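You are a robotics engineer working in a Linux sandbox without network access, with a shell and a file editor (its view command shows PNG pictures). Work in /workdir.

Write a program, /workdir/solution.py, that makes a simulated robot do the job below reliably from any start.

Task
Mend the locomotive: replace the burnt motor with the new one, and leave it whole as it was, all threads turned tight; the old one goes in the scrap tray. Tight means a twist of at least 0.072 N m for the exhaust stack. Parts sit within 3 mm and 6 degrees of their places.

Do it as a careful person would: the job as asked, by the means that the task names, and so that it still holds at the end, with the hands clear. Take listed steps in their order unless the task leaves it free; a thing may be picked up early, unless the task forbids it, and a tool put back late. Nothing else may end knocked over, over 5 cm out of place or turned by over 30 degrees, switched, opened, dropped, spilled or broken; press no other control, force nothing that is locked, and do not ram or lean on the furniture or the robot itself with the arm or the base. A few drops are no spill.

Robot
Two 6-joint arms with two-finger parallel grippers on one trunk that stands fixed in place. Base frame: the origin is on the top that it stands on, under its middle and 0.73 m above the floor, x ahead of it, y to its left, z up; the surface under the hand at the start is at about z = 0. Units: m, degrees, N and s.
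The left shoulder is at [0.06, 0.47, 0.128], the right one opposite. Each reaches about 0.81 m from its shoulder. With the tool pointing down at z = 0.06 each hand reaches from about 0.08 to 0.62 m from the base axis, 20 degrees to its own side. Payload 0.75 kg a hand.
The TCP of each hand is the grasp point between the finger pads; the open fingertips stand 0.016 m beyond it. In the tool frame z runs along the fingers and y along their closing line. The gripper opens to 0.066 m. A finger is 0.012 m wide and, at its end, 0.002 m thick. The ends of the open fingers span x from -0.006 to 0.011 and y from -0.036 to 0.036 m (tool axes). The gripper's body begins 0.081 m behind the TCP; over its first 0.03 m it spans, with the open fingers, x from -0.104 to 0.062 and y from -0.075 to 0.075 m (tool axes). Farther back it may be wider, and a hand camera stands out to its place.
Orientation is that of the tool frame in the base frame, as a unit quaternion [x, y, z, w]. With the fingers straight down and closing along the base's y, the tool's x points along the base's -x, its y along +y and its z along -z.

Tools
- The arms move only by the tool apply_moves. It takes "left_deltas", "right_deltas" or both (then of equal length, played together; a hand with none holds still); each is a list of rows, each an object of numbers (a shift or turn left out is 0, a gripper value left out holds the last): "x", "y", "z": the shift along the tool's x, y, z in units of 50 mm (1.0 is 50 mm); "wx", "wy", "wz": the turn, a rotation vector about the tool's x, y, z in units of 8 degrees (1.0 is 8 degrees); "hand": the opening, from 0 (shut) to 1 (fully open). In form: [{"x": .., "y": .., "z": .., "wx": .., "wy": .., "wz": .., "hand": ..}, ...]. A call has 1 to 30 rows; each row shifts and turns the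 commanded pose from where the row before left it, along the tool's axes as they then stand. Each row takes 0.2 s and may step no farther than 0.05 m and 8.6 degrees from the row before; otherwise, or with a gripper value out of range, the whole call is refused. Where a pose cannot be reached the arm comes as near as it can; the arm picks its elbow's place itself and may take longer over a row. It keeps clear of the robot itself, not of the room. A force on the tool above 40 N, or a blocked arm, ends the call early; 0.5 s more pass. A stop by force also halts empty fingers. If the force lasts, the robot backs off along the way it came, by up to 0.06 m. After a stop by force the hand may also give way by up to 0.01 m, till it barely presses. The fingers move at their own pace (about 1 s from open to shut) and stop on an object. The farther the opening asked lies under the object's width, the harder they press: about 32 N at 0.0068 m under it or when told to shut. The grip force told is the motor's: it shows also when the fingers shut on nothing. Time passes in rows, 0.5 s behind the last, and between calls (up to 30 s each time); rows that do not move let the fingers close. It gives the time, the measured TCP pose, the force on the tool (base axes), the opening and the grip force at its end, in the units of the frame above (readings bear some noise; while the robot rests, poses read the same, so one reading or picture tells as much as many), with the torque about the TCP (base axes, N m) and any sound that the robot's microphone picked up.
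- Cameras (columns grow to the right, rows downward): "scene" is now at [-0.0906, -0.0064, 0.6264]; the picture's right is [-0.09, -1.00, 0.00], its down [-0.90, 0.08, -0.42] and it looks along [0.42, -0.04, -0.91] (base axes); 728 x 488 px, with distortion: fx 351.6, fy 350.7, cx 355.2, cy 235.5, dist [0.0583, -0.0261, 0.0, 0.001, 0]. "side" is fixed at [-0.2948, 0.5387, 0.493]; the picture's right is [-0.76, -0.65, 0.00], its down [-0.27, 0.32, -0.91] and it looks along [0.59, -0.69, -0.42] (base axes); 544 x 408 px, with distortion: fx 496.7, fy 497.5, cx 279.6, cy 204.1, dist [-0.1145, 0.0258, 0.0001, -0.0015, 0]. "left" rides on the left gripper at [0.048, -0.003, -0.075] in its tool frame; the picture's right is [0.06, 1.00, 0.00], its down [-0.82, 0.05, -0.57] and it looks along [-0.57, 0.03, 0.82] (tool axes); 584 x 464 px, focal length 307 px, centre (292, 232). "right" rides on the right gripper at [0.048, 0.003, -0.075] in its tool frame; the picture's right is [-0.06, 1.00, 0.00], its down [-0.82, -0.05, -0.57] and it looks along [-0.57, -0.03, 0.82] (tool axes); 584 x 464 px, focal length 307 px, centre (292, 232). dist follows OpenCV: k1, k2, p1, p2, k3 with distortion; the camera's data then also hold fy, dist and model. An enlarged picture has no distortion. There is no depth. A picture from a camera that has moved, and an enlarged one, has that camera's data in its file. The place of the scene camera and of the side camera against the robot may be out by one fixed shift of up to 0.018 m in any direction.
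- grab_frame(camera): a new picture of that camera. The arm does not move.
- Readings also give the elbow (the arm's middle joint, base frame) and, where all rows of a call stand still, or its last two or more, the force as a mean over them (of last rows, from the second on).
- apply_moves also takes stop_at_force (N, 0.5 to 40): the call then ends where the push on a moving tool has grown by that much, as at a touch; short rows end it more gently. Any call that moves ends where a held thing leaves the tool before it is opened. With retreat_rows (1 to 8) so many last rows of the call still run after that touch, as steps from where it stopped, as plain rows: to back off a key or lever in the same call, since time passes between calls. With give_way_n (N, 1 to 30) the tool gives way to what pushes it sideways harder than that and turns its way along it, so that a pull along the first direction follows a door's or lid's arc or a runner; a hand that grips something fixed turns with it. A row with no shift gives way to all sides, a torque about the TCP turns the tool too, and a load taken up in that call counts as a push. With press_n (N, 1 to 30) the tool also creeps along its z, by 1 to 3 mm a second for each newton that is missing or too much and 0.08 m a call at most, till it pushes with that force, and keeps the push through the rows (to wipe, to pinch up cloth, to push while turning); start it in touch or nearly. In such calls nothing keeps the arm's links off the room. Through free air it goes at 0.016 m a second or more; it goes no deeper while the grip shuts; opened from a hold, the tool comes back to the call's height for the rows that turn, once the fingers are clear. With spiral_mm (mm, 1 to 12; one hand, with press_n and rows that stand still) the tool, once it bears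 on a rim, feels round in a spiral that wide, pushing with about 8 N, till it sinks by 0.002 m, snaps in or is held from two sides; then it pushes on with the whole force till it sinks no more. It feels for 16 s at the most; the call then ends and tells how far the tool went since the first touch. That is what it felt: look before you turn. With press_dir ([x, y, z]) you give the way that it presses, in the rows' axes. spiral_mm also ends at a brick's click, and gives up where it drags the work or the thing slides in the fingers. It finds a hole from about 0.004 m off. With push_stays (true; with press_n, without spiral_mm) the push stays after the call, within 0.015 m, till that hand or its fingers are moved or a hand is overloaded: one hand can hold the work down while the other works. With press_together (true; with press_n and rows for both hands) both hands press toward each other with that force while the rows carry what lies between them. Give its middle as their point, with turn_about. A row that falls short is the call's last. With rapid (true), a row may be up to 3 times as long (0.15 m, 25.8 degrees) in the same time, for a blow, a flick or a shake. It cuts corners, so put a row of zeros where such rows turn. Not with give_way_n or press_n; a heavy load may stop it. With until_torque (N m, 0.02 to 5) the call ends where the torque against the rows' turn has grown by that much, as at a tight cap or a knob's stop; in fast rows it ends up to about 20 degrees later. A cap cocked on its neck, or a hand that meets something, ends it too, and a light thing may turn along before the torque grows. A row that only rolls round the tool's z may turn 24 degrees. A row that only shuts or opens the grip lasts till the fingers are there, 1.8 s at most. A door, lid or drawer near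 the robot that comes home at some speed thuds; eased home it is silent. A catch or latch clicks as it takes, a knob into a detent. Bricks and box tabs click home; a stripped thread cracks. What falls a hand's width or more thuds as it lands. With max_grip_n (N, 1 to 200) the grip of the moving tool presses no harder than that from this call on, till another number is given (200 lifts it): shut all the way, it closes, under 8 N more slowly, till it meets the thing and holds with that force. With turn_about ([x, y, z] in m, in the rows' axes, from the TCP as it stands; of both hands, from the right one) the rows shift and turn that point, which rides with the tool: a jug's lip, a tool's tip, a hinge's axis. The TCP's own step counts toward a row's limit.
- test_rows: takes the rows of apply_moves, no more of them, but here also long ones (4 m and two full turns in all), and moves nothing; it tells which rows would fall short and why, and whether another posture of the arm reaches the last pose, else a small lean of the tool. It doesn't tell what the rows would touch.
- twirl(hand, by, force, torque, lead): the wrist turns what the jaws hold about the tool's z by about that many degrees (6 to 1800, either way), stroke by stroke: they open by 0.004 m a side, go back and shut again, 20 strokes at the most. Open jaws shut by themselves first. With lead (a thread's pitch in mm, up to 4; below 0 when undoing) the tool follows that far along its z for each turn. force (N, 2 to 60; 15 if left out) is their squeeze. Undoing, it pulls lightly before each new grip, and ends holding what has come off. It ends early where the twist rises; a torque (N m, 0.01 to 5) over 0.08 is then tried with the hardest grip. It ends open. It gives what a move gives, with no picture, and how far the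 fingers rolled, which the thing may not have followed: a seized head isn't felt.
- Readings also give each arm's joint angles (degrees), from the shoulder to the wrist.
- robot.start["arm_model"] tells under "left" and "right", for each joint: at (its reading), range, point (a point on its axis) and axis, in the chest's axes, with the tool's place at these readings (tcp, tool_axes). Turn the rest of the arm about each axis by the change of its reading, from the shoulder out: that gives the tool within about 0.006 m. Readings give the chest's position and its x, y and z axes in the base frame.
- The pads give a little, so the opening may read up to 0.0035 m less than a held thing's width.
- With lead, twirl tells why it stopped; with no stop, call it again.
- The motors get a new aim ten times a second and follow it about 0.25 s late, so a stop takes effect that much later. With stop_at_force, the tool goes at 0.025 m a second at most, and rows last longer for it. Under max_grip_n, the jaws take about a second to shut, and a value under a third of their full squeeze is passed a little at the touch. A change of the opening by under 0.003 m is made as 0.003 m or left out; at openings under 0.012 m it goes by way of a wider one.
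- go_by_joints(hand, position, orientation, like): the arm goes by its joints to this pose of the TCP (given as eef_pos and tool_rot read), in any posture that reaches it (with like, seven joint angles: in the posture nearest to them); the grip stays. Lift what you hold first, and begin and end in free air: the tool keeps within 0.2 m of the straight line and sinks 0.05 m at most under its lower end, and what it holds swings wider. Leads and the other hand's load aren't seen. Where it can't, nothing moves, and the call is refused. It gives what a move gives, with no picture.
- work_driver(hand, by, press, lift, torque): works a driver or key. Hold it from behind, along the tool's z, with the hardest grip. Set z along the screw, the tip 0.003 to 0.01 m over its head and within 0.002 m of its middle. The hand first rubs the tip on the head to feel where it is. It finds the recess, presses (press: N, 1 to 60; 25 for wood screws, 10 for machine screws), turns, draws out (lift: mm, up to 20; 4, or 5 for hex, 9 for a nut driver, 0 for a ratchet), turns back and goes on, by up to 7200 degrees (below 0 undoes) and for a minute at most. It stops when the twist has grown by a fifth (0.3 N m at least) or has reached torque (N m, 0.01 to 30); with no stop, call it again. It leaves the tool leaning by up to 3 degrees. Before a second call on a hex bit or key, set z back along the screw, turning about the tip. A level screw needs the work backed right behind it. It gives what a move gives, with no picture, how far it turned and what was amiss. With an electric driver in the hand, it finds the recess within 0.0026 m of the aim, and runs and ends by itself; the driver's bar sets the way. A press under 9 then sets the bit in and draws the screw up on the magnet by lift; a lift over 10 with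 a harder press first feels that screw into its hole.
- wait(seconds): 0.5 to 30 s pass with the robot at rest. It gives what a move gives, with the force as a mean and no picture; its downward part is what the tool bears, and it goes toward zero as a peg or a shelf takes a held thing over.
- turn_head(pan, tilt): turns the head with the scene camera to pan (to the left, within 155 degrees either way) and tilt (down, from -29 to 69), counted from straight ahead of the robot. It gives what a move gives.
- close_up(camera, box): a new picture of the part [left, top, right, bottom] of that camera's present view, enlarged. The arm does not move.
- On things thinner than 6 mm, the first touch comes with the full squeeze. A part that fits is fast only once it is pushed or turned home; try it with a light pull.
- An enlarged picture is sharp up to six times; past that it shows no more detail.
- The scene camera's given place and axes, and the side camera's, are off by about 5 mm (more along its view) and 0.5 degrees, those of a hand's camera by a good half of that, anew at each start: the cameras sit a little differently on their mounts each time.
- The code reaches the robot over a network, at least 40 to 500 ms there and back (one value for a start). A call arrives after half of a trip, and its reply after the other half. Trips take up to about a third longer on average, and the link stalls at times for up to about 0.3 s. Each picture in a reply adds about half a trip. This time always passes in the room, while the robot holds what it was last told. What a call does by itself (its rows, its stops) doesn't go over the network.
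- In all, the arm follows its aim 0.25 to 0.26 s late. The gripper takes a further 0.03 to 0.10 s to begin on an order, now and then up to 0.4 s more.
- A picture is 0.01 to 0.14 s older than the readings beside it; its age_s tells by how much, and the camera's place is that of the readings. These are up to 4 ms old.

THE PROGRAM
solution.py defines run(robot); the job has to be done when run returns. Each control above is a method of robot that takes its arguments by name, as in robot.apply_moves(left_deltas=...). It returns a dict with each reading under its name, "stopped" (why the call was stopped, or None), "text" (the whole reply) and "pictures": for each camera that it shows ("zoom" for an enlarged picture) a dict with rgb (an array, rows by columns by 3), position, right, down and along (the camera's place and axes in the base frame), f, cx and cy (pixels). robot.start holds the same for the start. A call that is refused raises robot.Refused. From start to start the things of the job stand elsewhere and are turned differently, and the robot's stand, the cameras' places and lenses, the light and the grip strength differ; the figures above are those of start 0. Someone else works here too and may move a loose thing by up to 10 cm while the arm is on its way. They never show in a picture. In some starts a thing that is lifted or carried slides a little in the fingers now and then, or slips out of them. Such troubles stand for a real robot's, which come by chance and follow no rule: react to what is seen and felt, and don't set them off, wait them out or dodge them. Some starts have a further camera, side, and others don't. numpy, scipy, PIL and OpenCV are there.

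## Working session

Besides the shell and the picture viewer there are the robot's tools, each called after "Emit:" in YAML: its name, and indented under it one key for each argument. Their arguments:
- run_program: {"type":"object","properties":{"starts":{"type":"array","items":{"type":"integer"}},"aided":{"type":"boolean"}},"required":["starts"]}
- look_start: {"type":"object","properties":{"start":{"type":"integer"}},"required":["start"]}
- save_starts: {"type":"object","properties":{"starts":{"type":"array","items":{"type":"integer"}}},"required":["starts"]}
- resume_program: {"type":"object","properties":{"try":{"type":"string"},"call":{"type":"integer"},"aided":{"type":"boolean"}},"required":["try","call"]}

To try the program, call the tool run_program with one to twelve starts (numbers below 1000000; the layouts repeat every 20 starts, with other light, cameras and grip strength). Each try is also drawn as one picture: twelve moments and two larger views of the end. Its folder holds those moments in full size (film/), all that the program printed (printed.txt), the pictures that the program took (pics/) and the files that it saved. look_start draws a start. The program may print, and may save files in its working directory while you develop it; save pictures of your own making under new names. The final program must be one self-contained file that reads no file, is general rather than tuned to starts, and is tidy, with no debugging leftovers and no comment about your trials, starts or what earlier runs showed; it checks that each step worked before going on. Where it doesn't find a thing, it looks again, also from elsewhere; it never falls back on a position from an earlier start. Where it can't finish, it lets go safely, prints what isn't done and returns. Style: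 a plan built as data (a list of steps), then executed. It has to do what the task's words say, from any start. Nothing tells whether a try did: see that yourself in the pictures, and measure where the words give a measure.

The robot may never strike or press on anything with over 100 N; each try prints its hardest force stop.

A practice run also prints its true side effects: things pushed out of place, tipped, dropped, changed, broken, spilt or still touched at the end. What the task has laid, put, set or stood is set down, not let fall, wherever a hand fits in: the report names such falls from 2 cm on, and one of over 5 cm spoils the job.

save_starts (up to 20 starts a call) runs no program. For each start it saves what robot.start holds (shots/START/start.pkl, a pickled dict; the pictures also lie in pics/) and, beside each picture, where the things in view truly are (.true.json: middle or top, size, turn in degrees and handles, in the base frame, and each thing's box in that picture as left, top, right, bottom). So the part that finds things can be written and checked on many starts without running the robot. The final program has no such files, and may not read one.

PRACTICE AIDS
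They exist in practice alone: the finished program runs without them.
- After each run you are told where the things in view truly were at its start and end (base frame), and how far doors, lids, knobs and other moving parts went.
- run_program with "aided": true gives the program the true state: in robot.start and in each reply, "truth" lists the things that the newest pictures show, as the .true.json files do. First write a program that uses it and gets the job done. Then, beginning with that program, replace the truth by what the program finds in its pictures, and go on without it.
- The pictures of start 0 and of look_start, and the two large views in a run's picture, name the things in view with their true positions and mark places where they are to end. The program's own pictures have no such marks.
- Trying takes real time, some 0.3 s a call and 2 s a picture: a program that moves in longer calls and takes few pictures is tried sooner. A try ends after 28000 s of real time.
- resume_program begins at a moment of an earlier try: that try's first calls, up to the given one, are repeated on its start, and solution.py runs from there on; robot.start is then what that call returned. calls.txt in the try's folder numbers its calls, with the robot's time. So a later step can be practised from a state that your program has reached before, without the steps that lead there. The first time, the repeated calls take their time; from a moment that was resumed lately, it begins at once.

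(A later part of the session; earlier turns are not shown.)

```bash
cd /workdir; cat src/g_job.py
```

```text
# ------------------------------------------------------------------------------------ job

WILD, ROUGH, FINE = spread(12, 6, 2, 4), spread(10, 3.5, 1, 4), spread(1.5, 1, 0.4, 0.7)
IN_FINGERS = np.r_[np.array([2.5, 0.5, 2.5]) * MM, np.radians([1.0, 4.0, 0.8])]
SLID = IN_FINGERS * [3, 1, 3, 1, 4, 1]
VANTAGE = {LOCO: (0.03, 0.18), TRAY: (0.04, 0.16), REST: (0.02, 0.14), BONNET: (0.01, 0.13)}
HALF_TURN = pose(turn=spin("z", 180))
REACH = (0.21, 0.59)
SWING = 150


def convincing(fit):
    return fit.score > 0.4 and fit.colour > 0.2 and merit_of(fit) > 0.75


class Job:
    def __init__(self, robot):
        self.link, self.bench = Link(robot), Bench()
        self.arms = [Arm(self.link, side) for side in ("right", "left")]
        self.arm, self.held, self.in_hand = self.arms[0], None, None

    # Moving about

    def load(self):
        return [carry(self.in_hand, SHAPES[self.held].corners)] if self.held else []

    def roomy(self, T, margin=0.012):
        boxes = hand_boxes(self.arm.width if self.held else FULL_OPENING) + self.load()
        return self.arm.joints_for(T) is not None and clearance(self.bench.obstacles(), T, boxes) > margin

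    def travel(self, target, opening=None):
        """Up, over whatever stands between, and down."""
        here = self.arm.tool
        hang = max([FINGERTIPS[2, 3]] + [corners[:, 2].max() for corners in self.load()])
        height = self.bench.highest(here, target) + hang + 0.014
        over = [self.arm.stretched(shifted(T, z=height - T[2, 3])) for T in (here, target) if T[2, 3] < height]
        self.arm.go(*over, target, opening=opening)

    def withdraw(self):
        place = self.arm.pivots[0] * [1, 0.85, 0] + [0.22, 0, 0.26]
        target = pose(place, pointing_down(self.arm.bearing(pose(place))))
        if gap(self.arm.tool, target)[0] > 0.03:
            self.travel(target, opening=None if self.held else FULL_OPENING)

    def use(self, arm):
        if arm is not self.arm:
            self.withdraw()
            self.arm = arm
        if not arm.calibrated:
            self.calibrate()

    def nearer_arm(self, name):
        return min(self.arms, key=lambda arm: norm(self.bench.where(name)[:2, 3] - arm.pivots[0, :2]))

    def worker(self):
        """The arm that reaches every seat of the locomotive."""
        for arm in self.arms:
            if all(arm.reaches(self.bench.seat(name) @ part.grip) for name, part in PARTS.items()):
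                return arm
        raise Trouble("neither hand reaches all of the locomotive")

    # Finding things

    def note(self, name, fit):
        """Keeps a convincing fit; a thing that looks the same from both ends keeps its heading."""
        if not convincing(fit):
            return False
        T, before = fit.pose, self.bench.at.get(name)
        if name == STACK:
            T = T @ pose(turn=spin("z", heading(before) - heading(T)))
        elif name in (TRAY, REST, BONNET, BATTERY, CLIP) and before is not None and T[:3, 0] @ before[:3, 0] < 0:
            T = T @ HALF_TURN
        self.bench.at[name] = T
        return True

    def screen(self, view, name):
        """Tells the view what may stand in front of the thing."""
        view.screens = self.bench.screens(but=name) + [(fingers(arm.width), arm.tool, 0.7 * MM) for arm in self.arms]
        if self.held not in (None, name):
            view.screens.append((SHAPES[self.held], self.arm.tool @ self.in_hand, 1.5 * MM))
        return view

    def sight(self, name, unsure, view=None):
        """Looks for a thing about where it was, with the hand's camera."""
        shape, guess = self.bench.shape(name), self.bench.at[name]
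        view = view or self.arm.view(carry(guess, shape.corners), 0.006 + 2.5 * unsure[0])
        guess = level(guess) if lean(guess) < 3 else guess
        return self.note(name, self.screen(view, name).locate(shape, guess, unsure))

    def sweep(self, name, view):
        place = self.bench.at[name][:3, 3] * [1, 1, 0]
        return self.note(name, self.screen(view, name).sweep(self.bench.shape(name), place, 0.11))

    def search(self, name):
        """Looks for a thing round where it was, with the scene camera."""
        self.withdraw()
        camera = told_camera(self.link.picture("scene"))
        picture = self.link.framed("scene", carry(inv(camera), self.bench.at[name][None, :3, 3]), 0.14)
        return self.sweep(name, View(picture))

    def vantage(self, name):
        back, height = VANTAGE.get(name, (0.0, 0.095))
        for turn in (0, 180, 90, -90):
            for side in (-0.1, 0.1) if self.held == BONNET else (0,):
                for extra in (0, 0.04):
                    T = pose(self.bench.at[name][:3, 3], spin("z", heading(self.bench.at[name]) + turn))
                    T = self.arm.stretched(T @ pose([back + extra, side, height + extra], pointing_down(180)))
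                    if self.roomy(T):
                        return T
        raise Trouble(f"the {self.arm.side} hand cannot get over the {name}")

    def find(self, name):
        """Brings the hand over a thing and sees where it is, looking farther afield if it has moved."""
        for _ in range(4):
            before = self.bench.at[name]
            self.travel(self.vantage(name), opening=None if self.held else FULL_OPENING)
            self.check_hold()
            if self.sight(name, ROUGH if self.arm.calibrated else WILD) or self.sweep(name, self.arm.view()):
                distance, angle = gap(before, self.bench.at[name])
                if distance < 0.02 and angle < 15:
                    return
            elif not self.search(name):
                break
        raise Trouble(f"the {name} was not found")

    def survey(self):
        """Clears the view, and finds the things and the leaflet with the scene camera."""
        self.stand_clear()
        for pan in (None, 0, 25, -25):
            if pan is not None:
                self.link.call("turn_head", pan=pan, tilt=60)
            view = View(self.link.picture("scene"))
            for name, colour, height in ((LOCO, "yellow", 0.07), (TRAY, "red", 0.01), (REST, "blue", 0.006)):
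                for place in [p for p in view.patches(colour, height) if 0 < p[0] < 0.65 and abs(p[1]) < 0.55][:3]:
                    if name not in self.bench.at:
                        self.note(name, self.screen(view, name).sweep(self.bench.shape(name), place, 0.04))
            if all(name in self.bench.at for name in (LOCO, TRAY, REST)):
                break
        else:
            raise Trouble("the locomotive, the tray and the motor's rest were not all found")
        view.screens = self.bench.screens(margin=8 * MM)
        self.bench.paper = view.paper_foot()
        for name in (TRAY, REST):
            T = self.bench.at[name]
            if abs(wrap(heading(T) - self.nearer_arm(name).bearing(T))) < 90:
                self.bench.at[name] = T @ HALF_TURN
        self.bench.at[NEW_MOTOR] = self.bench.at[REST]
        self.search(NEW_MOTOR)

    def calibrate(self):
        """Learns how the arm's readings are out, from looks at one thing with the wrist turned this way and that."""
        arm, name = self.arm, LOCO if self.arm is self.arms[0] else REST
        arm.find_camera()
        mount, sightings = arm.mount, []
        self.find(name)
        for roll, back, side, rise in ((0, 0, 0, 0.02), (-70, 0, 0.03, 0), (0, 0.06, 0, 0), (70, 0, -0.03, 0),
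                                       (-70, 0.03, -0.03, 0.02), (70, 0.03, 0.03, 0.02), (0, 0.04, 0.04, 0.04)):
            T = self.bench.at[name]
            T = pose(T[:3, 3] * [1, 1, 0], spin("z", arm.bearing(T))) @ pose([-back, side, VANTAGE[name][1] + rise])
            T = T @ pose(turn=spin("z", roll)) @ pose([-0.02, 0, 0], pointing_down(0))
            if not self.roomy(T):
                continue
            self.travel(T)
            if not self.sight(name, WILD):
                sightings = []
                self.find(name)
                continue
            sightings.append((arm.q, inv(arm.tool @ arm.mount) @ self.bench.at[name]))
            self.bench.at[name], misfit = arm.calibrate(sightings, mount)
            if len(sightings) >= 4 and misfit < 1.5:
                arm.calibrated = True
                return
        raise Trouble(f"the {arm.side} arm could not be set true")

    # Handling parts

    def check_hold(self, view=None):
        """Makes sure that the part is still in the fingers; given a view, sees how it sits in them."""
        name = self.held
        if name and self.arm.width < PARTS[name].width - 5 * MM:
            raise Trouble(f"the {name} slipped out of the fingers")
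        if name and view:
            self.screen(view, name)
            near, far = (view.locate(SHAPES[name], self.arm.tool @ self.in_hand, unsure) for unsure in (IN_FINGERS, SLID))
            fit = far if merit_of(far) > merit_of(near) + 0.05 else near
            if not convincing(fit):
                raise Trouble(f"the {name} does not show in the fingers")
            self.in_hand = inv(self.arm.tool) @ fit.pose

    def well_held(self):
        part = PARTS[self.held]
        return (abs(untwist(self.in_hand @ part.grip)) < part.leeway).all()

    def hold(self, name, grip):
        """Notes that the fingers have the part; they square it across their closing line."""
        seen = untwist(inv(grip) @ inv(self.bench.where(name)) @ self.arm.tool)
        self.held, self.in_hand = name, inv(grip @ twist(seen * [1, 0, 1, 0, 1, 0]))
        self.bench.take(name)

    def lose_hold(self):
        self.bench.put(self.held, self.arm.tool @ self.in_hand)
        self.held = None

    def over_seat(self):
        """How far the held part is over its seat."""
        return (inv(self.bench.seat(self.held)) @ self.arm.tool @ self.in_hand)[2, 3]

    def choose(self, name, first):
        """An arm and a grip that can take the part as it lies: that arm and the usual grip, if they can."""
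        part, obstacles = PARTS[name], self.bench.obstacles(but=self.bench.owner(name))
        obstacles = obstacles[obstacles[:, 2] > 0.012]
        grips = [pose(turn=spin("z", turn)) @ part.grip for turn in (range(0, 360, 30) if name == STACK else (0, 180))]
        for arm in sorted(self.arms, key=lambda arm: arm is not first):
            for grip in grips:
                T = self.bench.where(name) @ grip
                if arm.reaches(T) and clearance(obstacles, T, hand_boxes(part.opening)) > 2 * MM:
                    return arm, grip
        raise Trouble(f"neither hand can get at the {name}")

    def reach_for(self, name, grip):
        """Brings the open fingers to the part's sides."""
        owner = self.bench.owner(name)
        self.travel(shifted(self.bench.where(name) @ grip, z=0.033), opening=PARTS[name].opening)
        if not self.sight(owner, FINE):
            raise Trouble(f"the {owner} is not where it was")
        self.arm.go(self.bench.where(name) @ grip, pace=0.005)
        self.arm.settle(self.bench.where(name) @ grip, (0.5 if name == STACK else 0.9) * MM)

    def grasp(self, name):
        self.arm.shut(PARTS[name].squeeze)
        if abs(self.arm.width + 1 * MM - PARTS[name].width) > 3 * MM:
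            raise Trouble(f"the fingers did not close on the {name}")

    def comes_off(self):
        """Pulls lightly at the held part and tells whether the locomotive stays behind; if not, lets it down again."""
        start, stand, before = self.arm.tool, self.bench.at[LOCO], self.over_seat()
        self.arm.go(shifted(start, z=0.011), pace=0.003, learn=False)
        free = self.sight(LOCO, spread(2, 4, 2, 1)) and self.over_seat() > before + 4 * MM
        self.bench.at[LOCO] = stand
        if not free:
            self.arm.go(start, pace=0.003, learn=False)
            self.bench.fit(self.held)
            self.held = None
        return free

    def lift(self):
        self.arm.go(shifted(self.arm.tool, z=0.02), pace=0.006)
        self.check_hold(self.arm.view())

    def pick(self, name, first):
        """Takes a part up, with that arm if it can."""
        arm, _ = self.choose(name, first)
        self.use(arm)
        self.find(self.bench.owner(name))
        arm, grip = self.choose(name, first)
        if arm is not self.arm:
            raise Trouble(f"the {name} has moved out of the {self.arm.side} hand's reach")
        if name == STACK:
            self.bench.at[name], grip = self.bench.at[name] @ grip @ inv(PARTS[name].grip), PARTS[name].grip
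        self.reach_for(name, grip)
        self.grasp(name)
        self.hold(name, grip)
        if name != CLIP or gap(self.bench.seat(name), self.arm.tool @ self.in_hand)[0] > 0.01:
            self.arm.go(shifted(self.arm.tool, z=0.011), pace=0.003, learn=False)
        elif not self.comes_off():
            raise Trouble(f"the {name} does not come off")
        self.lift()

    def fetch(self, name, arm):
        """Gets a part well into that arm's hand, if need be by putting it down and taking it anew."""
        for _ in range(3):
            if self.held != name:
                self.pick(name, arm)
            if self.arm is arm and self.well_held():
                return
            self.park(arm)
        raise Trouble(f"the {name} does not come to sit well in the {arm.side} hand")

    def release(self):
        name = self.held
        self.arm.relax()
        self.lose_hold()
        self.arm.open(PARTS[name].opening)
        self.arm.go(shifted(self.arm.tool, z=0.035), pace=0.008)

    def set_down(self, place):
        self.travel(shifted(place @ inv(self.in_hand), z=0.006))
        self.check_hold()
        self.arm.lower(0.025)
        self.release()

    def free_spot(self, name, taker):
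        """A clear place on the table for the held part, near at hand, where that arm can take it again."""
        obstacles, here, grip = self.bench.obstacles(), self.arm.tool, inv(self.in_hand)
        hands = [(self.arm, grip), (taker, PARTS[name].grip)]
        boxes, spots = hand_boxes(PARTS[name].opening), []
        for x, y in product(np.arange(0.02, 0.55, 0.015), np.arange(-0.44, 0.45, 0.015)):
            spans = [norm([x, y] - arm.pivots[0, :2]) for arm, _ in hands]
            if REACH[0] < min(spans) and max(spans) < REACH[1]:
                cost = norm([x, y] - here[:2, 3]) + 3 * max(0, max(spans) - 0.48)
                spots += [(cost + 0.0005 * abs(wrap(yaw + heading(grip) - heading(here))), x, y, yaw)
                          for yaw in range(0, 360, 30)]

        def rooms(T):
            yield clearance(obstacles, T, [SHAPES[name].corners]) - 0.008
            for arm, hold in hands:
                yield clearance(obstacles, T @ hold, boxes)
                yield arm.elbow_room(obstacles, T)
            high = [shifted(A, z=0.17 - A[2, 3]) for A in (here, T @ grip)]
            for t in (0.5, 0.75, 1):
                yield clearance(obstacles, blend(*high, t), boxes)
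            yield float(all(arm.reaches(T @ hold) for arm, hold in hands))

        best, most = None, 0.008
        for _, x, y, yaw in sorted(spots):
            T = pose([x, y, 0], spin("z", yaw))
            if all(room > most for room in rooms(T)):
                best, most = T, min(rooms(T))
                if most > 0.027:
                    break
        if best is None:
            raise Trouble(f"there is no room to put the {name} down")
        return best

    def park(self, taker):
        self.set_down(self.free_spot(self.held, taker))

    def offer(self, rests_at=0.0):
        """Lowers the held part by sight till it rests that far over its seat."""
        arm, name = self.arm, self.held
        entry = PARTS[name].entry

        def at_height(height):
            return self.bench.seat(name) @ pose([0, 0, height]) @ inv(self.in_hand)

        def hover():
            return arm.true_tool(arm.nodded(arm.joints_for(at_height(entry - 1 * MM), arm.q), -4.5 * MM))

        def look():
            view = arm.view()
            self.check_hold(view)
            if not self.well_held():
                raise Trouble(f"the {name} has slid in the fingers")
            if not self.sight(LOCO, FINE, view):
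                raise Trouble("the locomotive is not where it was")

        self.find(LOCO)
        if name == BONNET:
            self.travel(at_height(0.09) @ pose([0.003, 0, 0]))
            arm.settle(at_height(0.09) @ pose([0.003, 0, 0]), 1.5 * MM)
            arm.go(at_height(0.047) @ pose([0.003, 0, 0]), pace=0.006)
            look()
            arm.settle(at_height(0.036), 1 * MM, 0.04)
        else:
            self.travel(at_height(0.03))
            look()
        for _ in range(3):
            arm.go(hover(), pace=0.005)
            look()
            arm.settle(hover(), 0.5 * MM, self.in_hand[2, 3])
            arm.lower(entry + 0.012)
            if self.over_seat() < rests_at + 2.2 * MM:
                return
        raise Trouble(f"the {name} does not go into its seat")

    def confirm(self, name):
        """Sees whether the part sits where it belongs in the locomotive."""
        self.bench.put(name, self.bench.seat(name))
        self.travel(self.vantage(LOCO), opening=FULL_OPENING)
        view = self.arm.view(carry(self.bench.at[LOCO], SHAPES[LOCO].corners))
        if not self.sight(LOCO, FINE, view):
            raise Trouble("the locomotive is not where it was")
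        self.bench.put(name, self.bench.seat(name))
        if not self.sight(name, spread(1.5, 2, 2, 2), view):
            raise Trouble(f"the {name} does not show at its place")
        distance, angle = gap(self.bench.seat(name), self.bench.at[name])
        if distance > 2.5 * MM or angle > 4:
            raise Trouble(f"the {name} does not sit right")
        self.bench.fit(name)

    def regrip(self, name, roll, rise):
        """Opens round a part that is so far up its thread, rolls the wrist to that angle and shuts again."""
        arm, seat = self.arm, self.bench.seat(name)
        arm.open(PARTS[name].opening)
        arm.roll(roll)
        arm.settle(seat @ pose([0, 0, rise], spin("z", heading(arm.tool) - heading(seat))) @ PARTS[name].grip, 1.2 * MM)
        self.grasp(name)

    # The steps

    def bring_near(self, name):
        worker = self.worker()
        if not self.held and self.choose(name, worker)[0] is not worker:
            self.pick(name, worker)
        if self.held:
            self.park(worker)

    def unscrew(self, name):
        if name in self.bench.fitted:
            self.use(self.worker())
            self.find(LOCO)
            self.reach_for(name, PARTS[name].grip)
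            for stroke in range(12):
                self.regrip(name, SWING, min(stroke / 6, 1) * THREAD_LENGTH)
                self.arm.roll(-SWING)
                if stroke >= 6:
                    self.bench.put(name, self.arm.tool @ inv(PARTS[name].grip))
                    self.hold(name, PARTS[name].grip)
                    if self.comes_off():
                        break
            else:
                raise Trouble(f"the {name} does not come off")
            self.lift()
        self.lay_aside(name)

    def lay_aside(self, name):
        if name in self.bench.fitted:
            self.pick(name, self.worker())
        if self.held:
            self.park(self.worker())

    def scrap(self, name):
        def berth():
            return level(self.bench.at[TRAY]) @ pose([0.007, 0, 0.004])

        arm = next((arm for arm in self.arms if arm.reaches(berth() @ PARTS[name].grip)), self.nearer_arm(TRAY))
        self.fetch(name, arm)
        self.find(TRAY)
        self.set_down(berth())
        self.find(name)
        if (abs((inv(berth()) @ self.bench.at[name])[:3, 3]) > [0.03, 0.025, 0.008]).any():
            raise Trouble(f"the {name} does not lie in the tray")

    def fit(self, name):
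        self.fetch(name, self.worker())
        self.link.snapped = False
        self.offer()
        home = name != CLIP or self.arm.press(34)
        self.release()
        if not home:
            raise Trouble(f"the {name} does not snap home")
        self.confirm(name)

    def screw_on(self, name):
        if name in self.bench.fitted:
            self.unscrew(name)
        self.fetch(name, self.worker())
        self.offer(THREAD_LENGTH)
        arm, idle = self.arm, [0.04]
        arm.roll(-SWING, step=12)
        arm.roll(SWING, step=12)
        arm.relax()
        self.held = None
        self.bench.fit(name)
        for stroke in range(12):
            self.regrip(name, -SWING, max(1 - (stroke + 1) / 6, 0) * THREAD_LENGTH)
            if not arm.roll(SWING - 25, step=11, until_torque=0.05):
                idle.append(arm["torque"][2])
            elif arm.wring(np.median(idle) + 0.12, np.median(idle) + 0.09):
                break
        else:
            raise Trouble(f"the {name} does not come tight")
        arm.open(PARTS[name].opening)
        try:
            self.confirm(name)
        finally:
            self.bench.fit(name)

    def stand_clear(self):
        for self.arm in self.arms[::-1]:
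            self.withdraw()

    # When something goes wrong

    def recover(self):
        """Notes a part that is lost, and lets go of anything that is not being carried."""
        self.arm.call("wait", seconds=1)
        if self.held and self.arm.width < PARTS[self.held].width - 5 * MM:
            name = self.held
            self.lose_hold()
            self.bench.at[name] = level(shifted(self.bench.at[name], z=-self.bench.at[name][2, 3]))
        if not self.held:
            self.arm.relax()
            self.arm.open(min(FULL_OPENING, self.arm.width + 0.014))

    def give_up(self):
        """Puts down what is held and takes the hands away, as far as that can be done."""
        for action in (self.recover, lambda: self.held and self.park(self.arm), self.stand_clear):
            try:
                action()
            except Trouble as trouble:
                print(f"While stopping, {trouble}.")


PLAN = [
    ("find the things", Job.survey),
    ("put the new motor within reach", Job.bring_near, NEW_MOTOR),
    ("unscrew the exhaust stack", Job.unscrew, STACK),
    ("lift off the bonnet", Job.lay_aside, BONNET),
    ("lift out the battery pack", Job.lay_aside, BATTERY),
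    ("pull off the motor clip", Job.lay_aside, CLIP),
    ("put the burnt motor in the scrap tray", Job.scrap, OLD_MOTOR),
    ("fit the new motor", Job.fit, NEW_MOTOR),
    ("press the motor clip home", Job.fit, CLIP),
    ("fit the battery pack", Job.fit, BATTERY),
    ("fit the bonnet", Job.fit, BONNET),
    ("screw the exhaust stack on tight", Job.screw_on, STACK),
    ("take the hands away", Job.stand_clear),
]
TRIES = 5


def attempt(job, title, step, *things):
    for tried in range(TRIES):
        try:
            if tried:
                job.recover()
            step(job, *things)
            return True
        except Trouble as trouble:
            print(f"Trying to {title}: {trouble}.")
    return False


def run(robot):
    job = Job(robot)
    for done, entry in enumerate(PLAN):
        if not attempt(job, *entry):
            job.give_up()
            print("Not done: " + "; ".join(title for title, *_ in PLAN[done:]) + ".")
            return
    print("The locomotive is mended.")
```

```bash
cd /workdir; cat src/c_vision.py dev/hooks.py; ls runs/027_start12 runs/027_start12/film | head -60
```

```text
# --------------------------------------------------------------------------------- vision

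Fit = namedtuple("Fit", "pose score colour seen")
WAYS = 12


def ramp(x, low, high):
    return np.clip((x - low) / (high - low), 0, 1)


class View:
    """One picture. camera is its pose in the base frame; screens are (shape, pose, margin) in the way."""

    def __init__(self, picture, camera=None):
        rgb, self.f = picture["rgb"], picture["f"]
        self.centre = np.array([picture["cx"], picture["cy"]]) - 0.5
        if picture.get("dist") is not None:
            K = np.array([[self.f, 0, self.centre[0]], [0, self.f, self.centre[1]], [0, 0, 1]])
            lens = K.copy()
            lens[1, 1] = picture["fy"]
            rgb = cv2.undistort(rgb, lens, np.array(picture["dist"]), None, K)
        self.camera = told_camera(picture) if camera is None else camera
        self.rgb, self.size = rgb, np.array(rgb.shape[1::-1])
        self.image = cv2.GaussianBlur(rgb.astype(np.float32), (0, 0), 0.7)
        self.screens, self.maps = [], {}

    def project(self, points):
        return self.pixels(carry(inv(self.camera), points))

    def pixels(self, local):
        return local[..., :2] / np.maximum(local[..., 2:], MM) * self.f + self.centre

    def on_level(self, pixel, z):
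        """Where the ray through a pixel meets the level z."""
        ray = self.camera[:3, :3] @ np.r_[(np.asarray(pixel) - self.centre) / self.f, 1]
        return self.camera[:3, 3] + ray * (z - self.camera[2, 3]) / ray[2]

    def in_sight(self, points, screens):
        pixel = self.project(points)
        ok = ((pixel > 3) & (pixel < self.size - 4)).all(1)
        for shape, T, margin in screens:
            back = inv(T)
            ok[ok] = ~shape.hides(carry(back, self.camera[:3, 3]), carry(back, points[ok]), margin)
        return ok

    def shows(self, shape, T, points):
        """Which points of the shape at T are in the picture and in plain sight."""
        return self.in_sight(carry(T, points), [(shape, T, -0.15 * MM)] + self.screens)

    def outline(self, shape, T, step=4.0):
        points, ways = shape.edge_points(carry(inv(T), self.camera[:3, 3]), step / self.f)
        ok = self.shows(shape, T, points)
        return points[ok], ways[ok], len(ok)

    def colour(self, name):
        """How much each pixel looks like a named colour, 0 to 1."""
        if name not in self.maps:
            r, g, b = cv2.split(cv2.GaussianBlur(self.image, (0, 0), 1.0) + 6)
            self.maps[name] = COLOURS[name](r, g, b).astype(np.float32)
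        return self.maps[name]

    def edge_distance(self):
        """For each of a dozen directions, how far each pixel is from an edge that runs that way."""
        if "edges" not in self.maps:
            image = cv2.GaussianBlur(self.image, (0, 0), 0.7)
            level = cv2.GaussianBlur(norm(image, axis=2), (0, 0), 1.5) + 60
            dx, dy = (cv2.Sobel(image, cv2.CV_32F, *d) / 8 / level[..., None] for d in ((1, 0), (0, 1)))
            xx, yy, xy = (dx * dx).sum(2), (dy * dy).sum(2), (dx * dy).sum(2)
            angle, strength = 0.5 * np.arctan2(2 * xy, xx - yy), np.sqrt(xx + yy) * 10000
            found = cv2.Canny((strength * np.cos(angle)).astype(np.int16), (strength * np.sin(angle)).astype(np.int16),
                              200, 380, L2gradient=True) > 0
            turn = angle / np.pi * WAYS
            self.maps["edges"] = np.stack([cv2.distanceTransform(
                (~(found & (abs((turn - k + WAYS / 2) % WAYS - WAYS / 2) < 1.1))).astype(np.uint8), cv2.DIST_L2, 3)
                for k in range(WAYS)]).clip(0, 99)
        return self.maps["edges"]

    def nearest_edges(self, pixel, normal, reach):
        """How far along each normal the likeliest edge lies, and how clear it is."""
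        offset = np.arange(-reach - 1, reach + 1.01, 0.5)
        along = normal[:, ::-1] * [1, -1]
        profile = 0
        for k in range(-2, 3):
            at = ((pixel + k * along)[:, None] + offset[:, None] * normal[:, None]).astype(np.float32)
            profile = profile + cv2.remap(self.image, at, None, cv2.INTER_LINEAR, borderMode=cv2.BORDER_REPLICATE) / 5
        slope, offset = norm(profile[:, 2:] - profile[:, :-2], axis=2), offset[1:-1]
        contrast = slope / (norm(profile[:, 1:-1], axis=2) + 60)
        peak = (slope[:, 1:-1] >= slope[:, :-2]) & (slope[:, 1:-1] > slope[:, 2:])
        merit = peak * np.minimum(contrast[:, 1:-1], 0.08) * np.exp(-0.5 * (offset[1:-1] / (0.6 * reach)) ** 2)
        row, i = np.arange(len(pixel)), merit.argmax(1) + 1
        a, b, c = slope[row, i - 1], slope[row, i], slope[row, i + 1]
        fine = 0.5 * np.clip(0.5 * (a - c) / np.minimum(a - 2 * b + c, -1e-6), -1, 1)
        return offset[i] + fine, ramp(contrast[row, i], 0.015, 0.055) * peak.any(1)

    def painted(self, shape, T, count=900):
        """Points on the faces in sight, by colour."""
        if not len(shape.paint):
            return {}
        points, paint = shape.face_points(count)
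        ok = self.shows(shape, T, points)
        return {name: points[ok & (paint == name)] for name in COLOURS if (ok & (paint == name)).any()}

    def colour_match(self, painted, local):
        """The share of the painted points that show their colour, for each pose in the camera's frame."""
        total, count = np.zeros(len(local)), 0
        for name, points in painted.items():
            pixel = self.pixels(points @ local[:, :3, :3].transpose(0, 2, 1) + local[:, None, :3, 3])
            u, v = np.clip(pixel.round().astype(int), 0, self.size - 1).transpose(2, 0, 1)
            total += self.colour(name)[v, u].sum(1)
            count += len(points)
        return total / count if count else total + 1

    def refine(self, shape, T, guess, unsure, reaches=(6, 4, 3, 2, 2)):
        """Pulls the shape's edges onto those of the picture, from T on and not far from the guess."""
        pivot = guess @ pose(shape.middle)
        to_camera, firm = inv(self.camera), 1 / unsure ** 2
        for reach in reaches:
            points, ways, wanted = self.outline(shape, T)
            if len(points) < 12:
                return Fit(T, 0.0, 0.0, 0.0)
            pixel = self.project(carry(T, points))
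            normal = unit(self.project(carry(T, points + 0.1 * MM * ways)) - pixel)[:, ::-1] * [-1, 1]
            offset, clear = self.nearest_edges(pixel, normal, reach)
            target = pixel + offset[:, None] * normal
            for k in range(5):
                world = carry(T, points)
                local = carry(to_camera, world)
                miss = ((self.pixels(local) - target) * normal).sum(1)
                pull = np.c_[normal, -(normal * local[:, :2]).sum(1) / local[:, 2]] * self.f / local[:, 2:]
                pull = pull @ to_camera[:3, :3] @ pivot[:3, :3]
                J = np.c_[pull, np.cross(carry(inv(pivot), world), pull)]
                scale = max(0.6, 0.35 * reach * 0.8 ** k)
                weight = clear / (1 + (miss / scale) ** 2) ** 2 / (8 * scale ** 2)
                strayed = untwist(inv(pivot) @ T @ inv(guess) @ pivot)
                step = np.linalg.solve(J.T @ (J * weight[:, None]) + np.diag(firm), J.T @ (weight * miss) + firm * strayed)
                T = pivot @ twist(-step) @ inv(pivot) @ T
        colour = self.colour_match(self.painted(shape, T), (to_camera @ T)[None])[0]
        return Fit(T, np.mean((clear > 0.3) & (abs(miss) < 1)), colour, len(points) / wanted)

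    def rough_places(self, shape, guess, unsure, keep):
        """A few likely poses round the guess, by a search that narrows from coarse to fine."""
        points, ways, _ = self.outline(shape, guess, 3.0)
        if len(points) < 12:
            return []
        thin = np.linspace(0, len(points) - 1, min(len(points), 180)).astype(int)
        points, ways = points[thin], ways[thin]
        painted = self.painted(shape, guess, 250)
        pivot = guess @ pose(shape.middle)
        before, after = inv(self.camera) @ pivot, inv(pivot) @ guess
        distance, rng = self.edge_distance(), np.random.default_rng(0)
        depth, radius = norm(before[:3, 3]), norm(points - shape.middle, axis=1).mean()
        per_pixel = depth / self.f * np.r_[1, 1, 1, np.full(3, 1 / radius)]
        per_pixel[2] *= min(3, depth / radius)
        trials = np.vstack([np.zeros(6), rng.normal(size=(3000, 6)) * unsure])
        blur = np.clip(np.sort(unsure / per_pixel)[-2] * 0.4, 3, 16)
        while True:
            moves = np.tile(np.eye(4), (len(trials), 1, 1))
            moves[:, :3, :3], moves[:, :3, 3] = Rotation.from_rotvec(trials[:, 3:]).as_matrix(), trials[:, :3]
            local = before @ moves @ after
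            turn = local[:, :3, :3].transpose(0, 2, 1).astype(np.float32)
            at = points.astype(np.float32) @ turn + local[:, None, :3, 3].astype(np.float32)
            along = ways.astype(np.float32) @ turn
            run = along[..., :2] * at[..., 2:] - at[..., :2] * along[..., 2:]
            way = np.round(np.arctan2(run[..., 0], -run[..., 1]) / np.pi * WAYS).astype(int) % WAYS
            u, v = np.clip(self.pixels(at).round().astype(int), 0, self.size - 1).transpose(2, 0, 1)
            merit = (1 / (1 + (distance[way, v, u] / blur) ** 2)).mean(1) + 0.6 * self.colour_match(painted, local)
            merit -= 0.002 * ((trials / unsure) ** 2).sum(1)
            order, best = np.argsort(-merit), []
            while len(order) and len(best) < (keep if blur <= 2 else 20):
                best.append(trials[order[0]])
                order = order[norm((trials[order] - best[-1]) / per_pixel, axis=1) > 1.5 * blur]
            if blur <= 2:
                return [pivot @ twist(v) @ after for v in best]
            jitter = np.minimum(per_pixel * blur * 0.6, unsure * 0.5)
            trials = np.vstack([best, np.repeat(best, 60, 0) + rng.normal(size=(60 * len(best), 6)) * jitter])
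            blur = max(2, blur * 0.7)

    def locate(self, shape, guess, unsure, keep=4, shakes=12):
        """The best fit of the shape near the guess; unsure is along and about the shape's axes."""
        middle, rng = pose(shape.middle), np.random.default_rng(0)

        def worth(fit):
            return merit_of(fit) - 0.004 * np.sum((untwist(inv(guess @ middle) @ fit.pose @ middle) / unsure) ** 2)

        starts = [guess] + self.rough_places(shape, guess, unsure, keep)
        best = max((self.refine(shape, T, guess, unsure) for T in starts), key=worth)
        for _ in range(shakes):
            pivot = best.pose @ middle
            nearer = unit(inv(pivot)[:3] @ self.camera[:, 3]) * rng.normal() * unsure[2]
            shake = untwist(inv(pivot) @ guess @ middle) * [0, 0, 0, 1, 1, 0] + np.r_[nearer, 0, 0, 0]
            shake += rng.normal(size=6) * np.minimum(unsure, spread(0.7, 0.7, 1, 0.5))
            best = max(best, self.refine(shape, pivot @ twist(shake) @ inv(middle), guess, unsure), key=worth)
        return best

    def sweep(self, shape, place, radius, yaws=range(0, 360, 45)):
        """The best fit of the shape standing within about that radius of a place, turned any way."""
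        unsure = spread(radius / 2 / MM, 5, 1, 16)
        return max((self.locate(shape, pose(place, spin("z", yaw)), unsure, 2, 0) for yaw in yaws), key=merit_of)

    def patches(self, colour, level):
        """The places on that level of the patches of a colour, the largest first."""
        mask = cv2.morphologyEx((self.colour(colour) > 0.5).astype(np.uint8), cv2.MORPH_CLOSE, np.ones((5, 5)))
        _, _, stats, centres = cv2.connectedComponentsWithStats(mask)
        return [self.on_level(centres[k], level) * [1, 1, 0] for k in 1 + np.argsort(-stats[1:, 4]) if stats[k, 4] > 40]

    def paper_foot(self):
        """Points along the line where, going away from the robot, the wood gives way to paper or wall."""
        x, y = np.meshgrid(np.arange(0.15, 0.85, 0.005), np.arange(-0.45, 0.45, 0.01))
        table = np.c_[x.ravel(), y.ravel(), np.zeros(x.size)]
        seen = self.in_sight(table, self.screens).reshape(x.shape)
        pixel = self.project(table).astype(np.float32).reshape(*x.shape, 2)
        red, _, blue = cv2.split(cv2.remap(self.image, pixel, None, cv2.INTER_LINEAR) + 1)
        wood = seen & (x < 0.4)
        pale = seen & (blue / red > 1.25 * np.median((blue / red)[wood])) & (red > 0.6 * np.median(red[wood]))
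        pale = cv2.morphologyEx(pale.astype(np.uint8), cv2.MORPH_OPEN, np.ones((3, 3)))
        foot = grey_opening(np.where(pale.any(1), x[0, pale.argmax(1)], x.max()), 15)
        return np.c_[foot, y[:, 0], np.zeros(len(y))]


def merit_of(fit):
    return fit.score + 0.5 * fit.colour


def told_camera(picture):
    axes = np.c_[picture["right"], picture["down"], picture["along"]]
    return pose(picture["position"], Rotation.from_matrix(axes).as_matrix())


COLOURS = {
    "yellow": lambda r, g, b: ramp(b / r, 0.42, 0.27) * ramp(g / r, 0.35, 0.48) * ramp(r, 40, 70),
    "red": lambda r, g, b: ramp(g / r, 0.55, 0.38) * ramp(b / g, 0.5, 0.7) * ramp(r, 30, 50),
    "green": lambda r, g, b: ramp(g / r, 1.05, 1.3) * ramp(g / b, 1.0, 1.2),
    "blue": lambda r, g, b: ramp(b / r, 1.1, 1.4) * ramp(b / g, 1.0, 1.2),
    "pale": lambda r, g, b: ramp(b / r, 0.55, 0.7) * ramp(r, 70, 110) * ramp(b / r, 1.4, 1.2),
    "black": lambda r, g, b: ramp(r + g + b, 260, 160),
}




# ---- development hooks
import pickle, os, time, traceback, copy
np.set_printoptions(precision=2, suppress=True, linewidth=170)
DEV = dict(calls=0, n=0, pics=0, t0=time.time())
def pr(T): return np.round(np.r_[T[:3,3]*1000,Rotation.from_matrix(T[:3,:3]).as_euler('xyz',degrees=True)],1)
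_print=print
def log(*a):
    if DEV.get('stdout'): _print(*a)
    else:
        with open('log.txt','a') as f: _print(f"[{DEV['calls']}]",*a,file=f)
_call=Link.call
def watch(things):
    for t in things:
        if 'centre' in t:
            was=DEV.setdefault('seen',{}).get(t['name']); DEV['seen'][t['name']]=t
            if was and t['name'] in('diesel locomotive','scrap tray','motor rest','locomotive leaflet') and (norm(np.subtract(was['centre'],t['centre']))>0.003 or abs(wrap(was['yaw']-t['yaw']))>2): log('MOVED',t['name'],was['centre'],was['yaw'],'->',t['centre'],t['yaw'],t['tilt'])
def _call2(self,name,**k):
    DEV['calls']+=1
    r=_call(self,name,**k)
    if name in('grab_frame','close_up'): DEV['pics']+=1
    if r.get('truth'): DEV['truth']=r['truth']; watch(r['truth'])
    if r.get('stopped'): log('STOPPED',name,r['stopped'])
    extra=[l for l in r['text'].split('\n') if not l.startswith(('left_','right_','time_s','chest','head pan','left joints','right joints','taken','mean force')) and 'times; it has' not in l and l.strip()]
    if extra: log('TEXT',name,extra)
    return r
Link.call=_call2
def truth(name):
    for t in DEV.get('truth',[]):
        if t['name'].endswith(name) and 'centre' in t: return t
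def tstr(name):
    t=truth(name)
    return '' if t is None else f"T{np.round(np.array(t['centre'])*1000).astype(int)}y{t['yaw']:.0f}t{t['tilt']}"
def overlay(v,items,z=1.5):
    im=cv2.resize(v.rgb[:,:,::-1],None,fx=z,fy=z,interpolation=cv2.INTER_CUBIC)
    for k,(m,T) in enumerate(items):
        P,_,_=v.outline(m,T,2.0); uv=(v.project(carry(T,P))+0.5)*z-0.5
        col=[(255,0,255),(255,255,0),(0,255,0),(0,0,255)][k%4]
        for a in np.round(uv).astype(int): im[a[1],a[0]]=col
    return im
def dump(v,name,**k):
    pickle.dump(dict(jpg=cv2.imencode('.jpg',v.rgb,[1,98,cv2.IMWRITE_JPEG_SAMPLING_FACTOR,cv2.IMWRITE_JPEG_SAMPLING_FACTOR_444])[1],f=v.f,centre=v.centre,camera=v.camera,screens2=[((s.solids,s.lines),T,m) for s,T,m in v.screens],**k),open(name+'.pkl','wb'))
def mkshape(d):
    s=Shape.__new__(Shape); s.__dict__.update(d); return s
def undump(f):
    d=pickle.load(open(f,'rb')); rgb=d['rgb'] if 'rgb' in d else cv2.imdecode(d['jpg'],1)
    v=View(dict(rgb=rgb,f=d['f'],cx=d['centre'][0]+0.5,cy=d['centre'][1]+0.5),d['camera'])
    v.screens=[(mkshape(s),T,m) for s,T,m in d['screens']] if 'screens' in d else [(Shape(*s),T,m) for s,T,m in d['screens2']]; v.d=d
    return v
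def sname(shape):
    return next((k for k,s in SHAPES.items() if s is shape),LOCO if shape.solids else 'fingers')
def logged(kind):
    f0=getattr(View,kind)
    def f(self,shape,guess,unsure,*a,**k):
        q=DEV.get('quiet'); DEV['quiet']=True; t=time.process_time()
        try: r=f0(self,shape,guess,unsure,*a,**k)
        finally: DEV['quiet']=q
        if not q:
            DEV['n']+=1; name=f"L{DEV['n']:03d}"; d=pr(inv(guess)@r.pose) if kind=='locate' else pr(r.pose); nm=sname(shape)
            log(f"   {name} {kind[0]} {nm.split()[-1][:7]} s={r.score:.2f} c={r.colour:.2f} v={r.seen:.2f} {'' if convincing(r) else 'BAD '}d={d} {tstr(nm)}")
            dump(self,name,shape=(shape.solids,shape.lines),guess=guess,unsure=unsure,fit=tuple(r),name_=nm,truth=DEV.get('truth'))
        return r
    setattr(View,kind,f)
logged('locate'); logged('sweep')
def show(a,tag=''):
    log(tag,'t',a.link.reading['time_s'],pr(a.tool@pose(turn=np.diag([-1.,1,-1]))),'F',a['ft_force'],'Tq',a['torque'],'w',a.width,a['grip_force'],'q6',a['joint angles'][6])
def around(cls,name,after=None,before=None):
    f0=getattr(cls,name)
    def f(self,*a,**k):
        n=DEV['calls']
        if before: before(self,*a,**k)
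        r=f0(self,*a,**k)
        if after: after(self,r,DEV['calls']-n,*a,**k)
        return r
    setattr(cls,name,f)
around(Arm,'settle',lambda s,r,n,T,*a:log('   settle',n,pr(inv(T)@s.tool)))
around(Arm,'shut',lambda s,r,n,*a:log('   shut',s.width,s['grip_force']))
around(Arm,'calibrate',lambda s,r,n,*a:log('   calib',round(r[1],2),pr(r[0]),np.degrees(s.bias).round(1),pr(s.mount)))
_bear=Arm.bear_down
def _bear2(self,*a,**k):
    r=_bear(self,*a,**k)
    DEV.setdefault('trace',[]).append(f"{self.tool[2,3]*1000:.1f}/{r[1]:.0f}")
    return r
Arm.bear_down=_bear2
for _n in ('lower','press'):
    around(Arm,_n,lambda s,r,n,*a,_n=_n:log('   '+_n,r,' '.join(DEV.pop('trace',[]))))
_follow=Arm.follow
def _follow2(self,path,*a,**k):
    r=_follow(self,path,*a,**k)
    if DEV.get('fol'): log('      follow want',np.degrees(path[-1]-path[0]),'short',np.degrees(path[-1]-self.q),'lag',np.degrees(self.lag[:,:3]).ravel())
    return r
Arm.follow=_follow2
for _n in ('find','search','reach_for','lift','offer','confirm','release','recover'):
    around(Job,_n,None,lambda s,*a,_n=_n,**k:log(' ',_n,s.arm.side,*[x for x in a if isinstance(x,str)]))
around(Job,'free_spot',lambda s,r,n,*a:log('  spot',pr(r)))
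def save_state(job,k):
    arms=[{n:v for n,v in vars(a).items() if n!='link'} for a in job.arms]
    rest={n:v for n,v in vars(job).items() if n not in('link','arms','arm','bench')}
    pickle.dump(dict(calls=DEV['calls'],arms=arms,arm=job.arms.index(job.arm),bench=vars(job.bench),rest=rest,start={k:v for k,v in job.link.robot.start.items()} if k==0 else None),open(f'S{k}.pkl','wb'))
def load_state(robot,folder,k,origin=None):
    st=pickle.load(open(f'/workdir/runs/{origin or folder}/S0.pkl','rb'))['start']; d=pickle.load(open(f'/workdir/runs/{folder}/S{k}.pkl','rb'))
    class R:
        start=st; Refused=robot.Refused
        def __getattr__(s,n): return getattr(robot,n)
    job=Job(R()); job.link.reading=robot.start; save_state(job,0)
    for a,v in zip(job.arms,d['arms']): vars(a).update(v)
    job.arm=job.arms[d['arm']]; vars(job.bench).update(d['bench']); vars(job).update(d['rest']); DEV['calls']=d['calls']
    job.arm.call('wait',seconds=0.5)
    return job
def print(*a,**k):
    if DEV.get('inrun'): log('PRINT',*a)
    _print(*a,**k)
around(Arm,'roll',lambda s,r,n,to,**k:log('   roll',round(to),r,'q6',s['joint angles'][6],'Tq',s['torque'][2],'Fz',s['ft_force'][2],(s.tool[:3,3]*1000).round(1),tstr(STACK)))
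around(Job,'over_seat',lambda s,r,n:log('   over_seat',round(r*1000,1),pr(inv(s.bench.seat(s.held))@s.arm.tool@s.in_hand)))
around(Job,'well_held',lambda s,r,n:r or log('   NOT well held',pr(s.in_hand@PARTS[s.held].grip)))
def run(robot):
    DEV['inrun']=True
    first=DEV.get('resume',(0,0))[1]
    job=load_state(robot,*DEV['resume']) if first else Job(robot)
    try:
        for k,entry in enumerate(PLAN):
            if k<first: continue
            save_state(job,k); log('=== STEP',k,entry[0],'sim',job.link.reading['time_s'],'real',round(time.time()-DEV['t0']),'pics',DEV['pics'])
            if not attempt(job,*entry):
                print('GAVE UP at',entry[0]); break
            if k==DEV.get('last'): save_state(job,k+1); break
        else: print('DONE')
    except Exception:
        log(traceback.format_exc()); print(traceback.format_exc()[-200:])
    log('END sim',job.link.reading['time_s'],'real',round(time.time()-DEV['t0']),'pics',DEV['pics'])
runs/027_start12:
L001.pkl
L002.pkl
L003.pkl
L004.pkl
L005.pkl
L006.pkl
L007.pkl
L008.pkl
L009.pkl
L010.pkl
L011.pkl
L012.pkl
L013.pkl
L014.pkl
L015.pkl
L016.pkl
L017.pkl
L018.pkl
L019.pkl
L020.pkl
L021.pkl
L022.pkl
L023.pkl
L024.pkl
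L025.pkl
L026.pkl
L027.pkl
L028.pkl
L029.pkl
L030.pkl
L031.pkl
L032.pkl
L033.pkl
L034.pkl
L035.pkl
L036.pkl
L037.pkl
L038.pkl
L039.pkl
L040.pkl
L041.pkl
L042.pkl
L043.pkl
L044.pkl
L045.pkl
L046.pkl
L047.pkl
L048.pkl
L049.pkl
L050.pkl
L051.pkl
L052.pkl
L053.pkl
L054.pkl
L055.pkl
L056.pkl
L057.pkl
L058.pkl
L059.pkl
```

```bash
cd /workdir; ls runs/027_start12 | grep -v '^L' ; ls runs/027_start12/film; ls runs/027_start12/pics | tail -60 | tr '\n' ' '; awk '/STEP 11/{f=1} f' runs/027_start12/log.txt | cut -c1-220 | head -70
```

```text
S0.pkl
S10.pkl
S11.pkl
S8.pkl
S9.pkl
calls.txt
film
film.png
log.txt
pics
printed.txt
solution.py
00_480s.png
01_536s.png
02_566s.png
03_630s.png
04_705s.png
05_788s.png
06_829s.png
07_921s.png
08_1022s.png
09_1134s.png
10_1194s.png
11_1278s.png
473_right.json 473_right.png 476_zoom.json 476_zoom.png 478_right.json 478_right.png 480_right.json 480_right.png 513_zoom.json 513_zoom.png 515_zoom.json 515_zoom.png 517_zoom.json 517_zoom.png 567_zoom.json 567_zoom.png 569_right.json 569_right.png 584_zoom.json 584_zoom.png 586_zoom.json 586_zoom.png 591_right.json 591_right.png 593_zoom.json 593_zoom.png 595_right.json 595_right.png 597_right.json 597_right.png 625_zoom.json 625_zoom.png 627_zoom.json 627_zoom.png 629_zoom.json 629_zoom.png 685_right.json 685_right.png 687_right.json 687_right.png 700_zoom.json 700_zoom.png 703_zoom.json 703_zoom.png 711_right.json 711_right.png 714_zoom.json 714_zoom.png 716_right.json 716_right.png 718_right.json 718_right.png 760_zoom.json 760_zoom.png 762_zoom.json 762_zoom.png 785_zoom.json 785_zoom.png 787_zoom.json 787_zoom.png [409] === STEP 11 screw the exhaust stack on tight sim 712.5 real 377 pics 25
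[409]   find right exhaust stack
[411]    L044 l stack s=0.89 c=0.90 v=0.87 d=[-0.2  0.1 -0.1  0.  -0.  -0.7] T[ 147 -201   18]y163t0
[411]   reach_for right exhaust stack
[413]    L045 l stack s=0.84 c=0.96 v=0.86 d=[ 0.6  0.2  0.3  0.1 -0.2 -0. ] T[ 147 -201   18]y163t0
[419]    settle 5 [-0.1 -0.2  0.6 -0.1  0.2 -0.1]
[420]    shut 0.0184 32.7
[421]   lift right
[423]    L046 l stack s=0.77 c=0.96 v=0.79 d=[-0.4  0.1 -0.6  0.   0.3 -0. ] T[ 148 -197   52]y164t1
[423]    L047 l stack s=0.77 c=0.96 v=0.79 d=[-0.5  0.1 -0.7  0.   0.2 -0. ] T[ 148 -197   52]y164t1
[423]   offer right
[423]   find right locomotive
[425]    L048 l locomot s=0.96 c=0.96 v=0.10 d=[ 0.   0.2  0.   0.1  0.1 -0. ] T[233 -39  56]y-115t0
[427]    L049 l stack s=0.71 c=0.93 v=0.80 d=[-0.   0.1 -0.5  0.1 -0.5 -0. ] T[ 204 -102  132]y19t1
[427]    L050 l stack s=0.73 c=0.93 v=0.78 d=[-0.1  0.1 -0.6  0.  -0.6 -0. ] T[ 204 -102  132]y19t1
[427]    L051 l locomot s=0.96 c=0.70 v=0.24 d=[ 0.5  0.7 -1.   0.2 -0.1 -0.1] T[233 -39  56]y-115t0
[429]    L052 l stack s=0.66 c=0.95 v=0.78 d=[-0.1 -0.  -0.2 -0.1 -0.1 -0. ] T[ 205 -102  122]y19t2
[429]    L053 l stack s=0.65 c=0.95 v=0.78 d=[-0.2 -0.  -0.3 -0.1 -0.1 -0. ] T[ 205 -102  122]y19t2
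[429]    L054 l locomot s=0.95 c=0.67 v=0.24 d=[-0.2 -0.6  0.9  0.1  0.   0. ] T[233 -39  56]y-115t0
[435]    settle 6 [ 0.2 -0.1 -0.2 -0.2  0.  -0.1]
[444]    lower None 123.4/1 122.3/-1 122.1/2 118.9/-1 118.3/2 116.3/2 116.3/6 116.3/8
[444]    over_seat 2.9 [-0.8  0.2  2.9 -0.1 -0.3 -0.2]
[445] MOVED diesel locomotive [0.234, -0.039, 0.056] -114.0 -> [0.23, -0.029, 0.056] -120.0 0
[445] STOPPED apply_moves stopped in row 8 (right hand): the held thing left the tool; the commanded pose is now the measured one
[445] TEXT apply_moves ['stopped in row 8 (right hand): the held thing left the tool; the commanded pose is now the measured one']
[445]    roll -150 stopped in row 8 (right hand): the held thing left the tool; the commanded pose is now the measured one q6 -73.4 Tq 0.03 Fz -0.1 [ 203.7 -104.7  112.5] T[195 -87 114]y13t0
[446] MOVED diesel locomotive [0.23, -0.029, 0.056] -120.0 -> [0.246, -0.017, 0.056] -116.0 3
[446]    roll 150 None q6 149.2 Tq 0.08 Fz 4.1 [ 199.9 -104.8  112.8] T[219 -79 115]y-12t3
[447] MOVED diesel locomotive [0.246, -0.017, 0.056] -116.0 -> [0.243, -0.015, 0.056] -116.0 0
[449] MOVED diesel locomotive [0.243, -0.015, 0.056] -116.0 -> [0.233, -0.01, 0.057] -116.0 11
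[449]    roll -150 None q6 -149.7 Tq -0.02 Fz -3.4 [ 196.4 -104.   117.3] T[192 -66 115]y-44t11
[450] MOVED diesel locomotive [0.233, -0.01, 0.057] -116.0 -> [0.243, -0.015, 0.056] -116.0 0
[455]    settle 6 [-0.9 -0.2 -1.5  0.5 -0.2  0.1]
[456]    shut 0.0 25.7
[456] PRINT Trying to screw the exhaust stack on tight: the fingers did not close on the exhaust stack.
[456]   recover right
[459]   find right locomotive
[461]    L055 l locomot s=0.88 c=0.75 v=0.43 d=[-25.9  -1.4   0.4  -0.4   0.1  -1.3] T[243 -15  56]y-116t0
[463]    L056 l locomot s=0.90 c=0.87 v=0.27 d=[-0.2 -0.5  0.  -0.4  0.1 -0.1] T[243 -15  56]y-116t0
[463]   reach_for right exhaust stack
[465]    L057 l locomot s=0.83 c=0.72 v=0.36 d=[ 0.6  0.3 -0.1 -0.2 -0.   0. ] T[243 -15  56]y-116t0
[480]    settle 14 [-0.1 -0.2  1.4 -0.1  0.3 -0. ]
[482]    roll 150 None q6 149.1 Tq -0.01 Fz -1.3 [208.7 -79.2 112.2] T[213 -76 114]y-44t0
[482]    settle 0 [-0.5  0.6  0.8  0.3 -0.3  0. ]
[483]    shut 0.0189 33.1
[484]    roll -150 None q6 -149.7 Tq -0.02 Fz 4.3 [207.2 -79.3 112.5] T[213 -77 114]y-105t1
[486]    roll 150 None q6 149.2 Tq 0.0 Fz -0.8 [208.7 -79.2 112.9] T[213 -77 114]y-104t0
[486]    settle 0 [-0.5  0.6  1.   0.1 -0.2  0. ]
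[487]    shut 0.0189 32.9
[488]    roll -150 None q6 -149.5 Tq -0.02 Fz 0.1 [208.  -79.1 113.3] T[213 -77 114]y-166t0
[490]    roll 150 None q6 149.1 Tq 0.0 Fz 0.3 [208.2 -79.2 113.4] T[213 -77 114]y-165t0
[490]    settle 0 [-0.4  0.1  1.3  0.2 -0.1  0. ]
[491]    shut 0.0189 33.3
[492]    roll -150 None q6 -149.9 Tq -0.01 Fz 0.1 [208.5 -79.1 113.6] T[214 -77 114]y134t0
[494]    roll 150 None q6 149.0 Tq 0.05 Fz 1.0 [208.6 -79.2 113.4] T[214 -77 114]y134t0
[497]    settle 3 [-0.4  0.6  2.   0.   0.1  0.5]
[498]    shut 0.0189 33.1
[499]    roll -150 None q6 -149.7 Tq -0.04 Fz -0.5 [208.2 -79.  114.2] T[213 -77 115]y74t1
[501]    roll 150 None q6 149.2 Tq -0.04 Fz -0.7 [207.2 -79.5 115. ] T[213 -77 114]y74t0
[501]    settle 0 [-0.4 -0.9  1.4  0.1  0.2 -0. ]
[502]    shut 0.0189 33.0
[503]    roll -150 None q6 -150.2 Tq -0.03 Fz -0.7 [208.1 -79.2 116.1] T[213 -77 115]y11t0
[505]    roll 150 None q6 149.1 Tq 0.01 Fz -2.0 [208.1 -79.1 116.3] T[213 -77 114]y12t0
[505]    settle 0 [-0.2  0.1  1.  -0.1  0.3 -0. ]
[506]    shut 0.0189 32.9
[507]    roll -150 None q6 -149.6 Tq 0.0 Fz 0.3 [208.  -78.9 116.7] T[213 -77 114]y-49t0
[509]    roll 150 None q6 149.0 Tq -0.02 Fz 0.4 [207.8 -78.9 117.2] T[213 -77 114]y-49t0
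[509]    settle 0 [ 0.  -0.2  0.8 -0.2  0.4 -0. ]
[510]    shut 0.0189 33.5
[511]    roll -150 None q6 -149.9 Tq 0.02 Fz -0.4 [208.2 -79.2 117.5] T[213 -78 114]y-108t0
```

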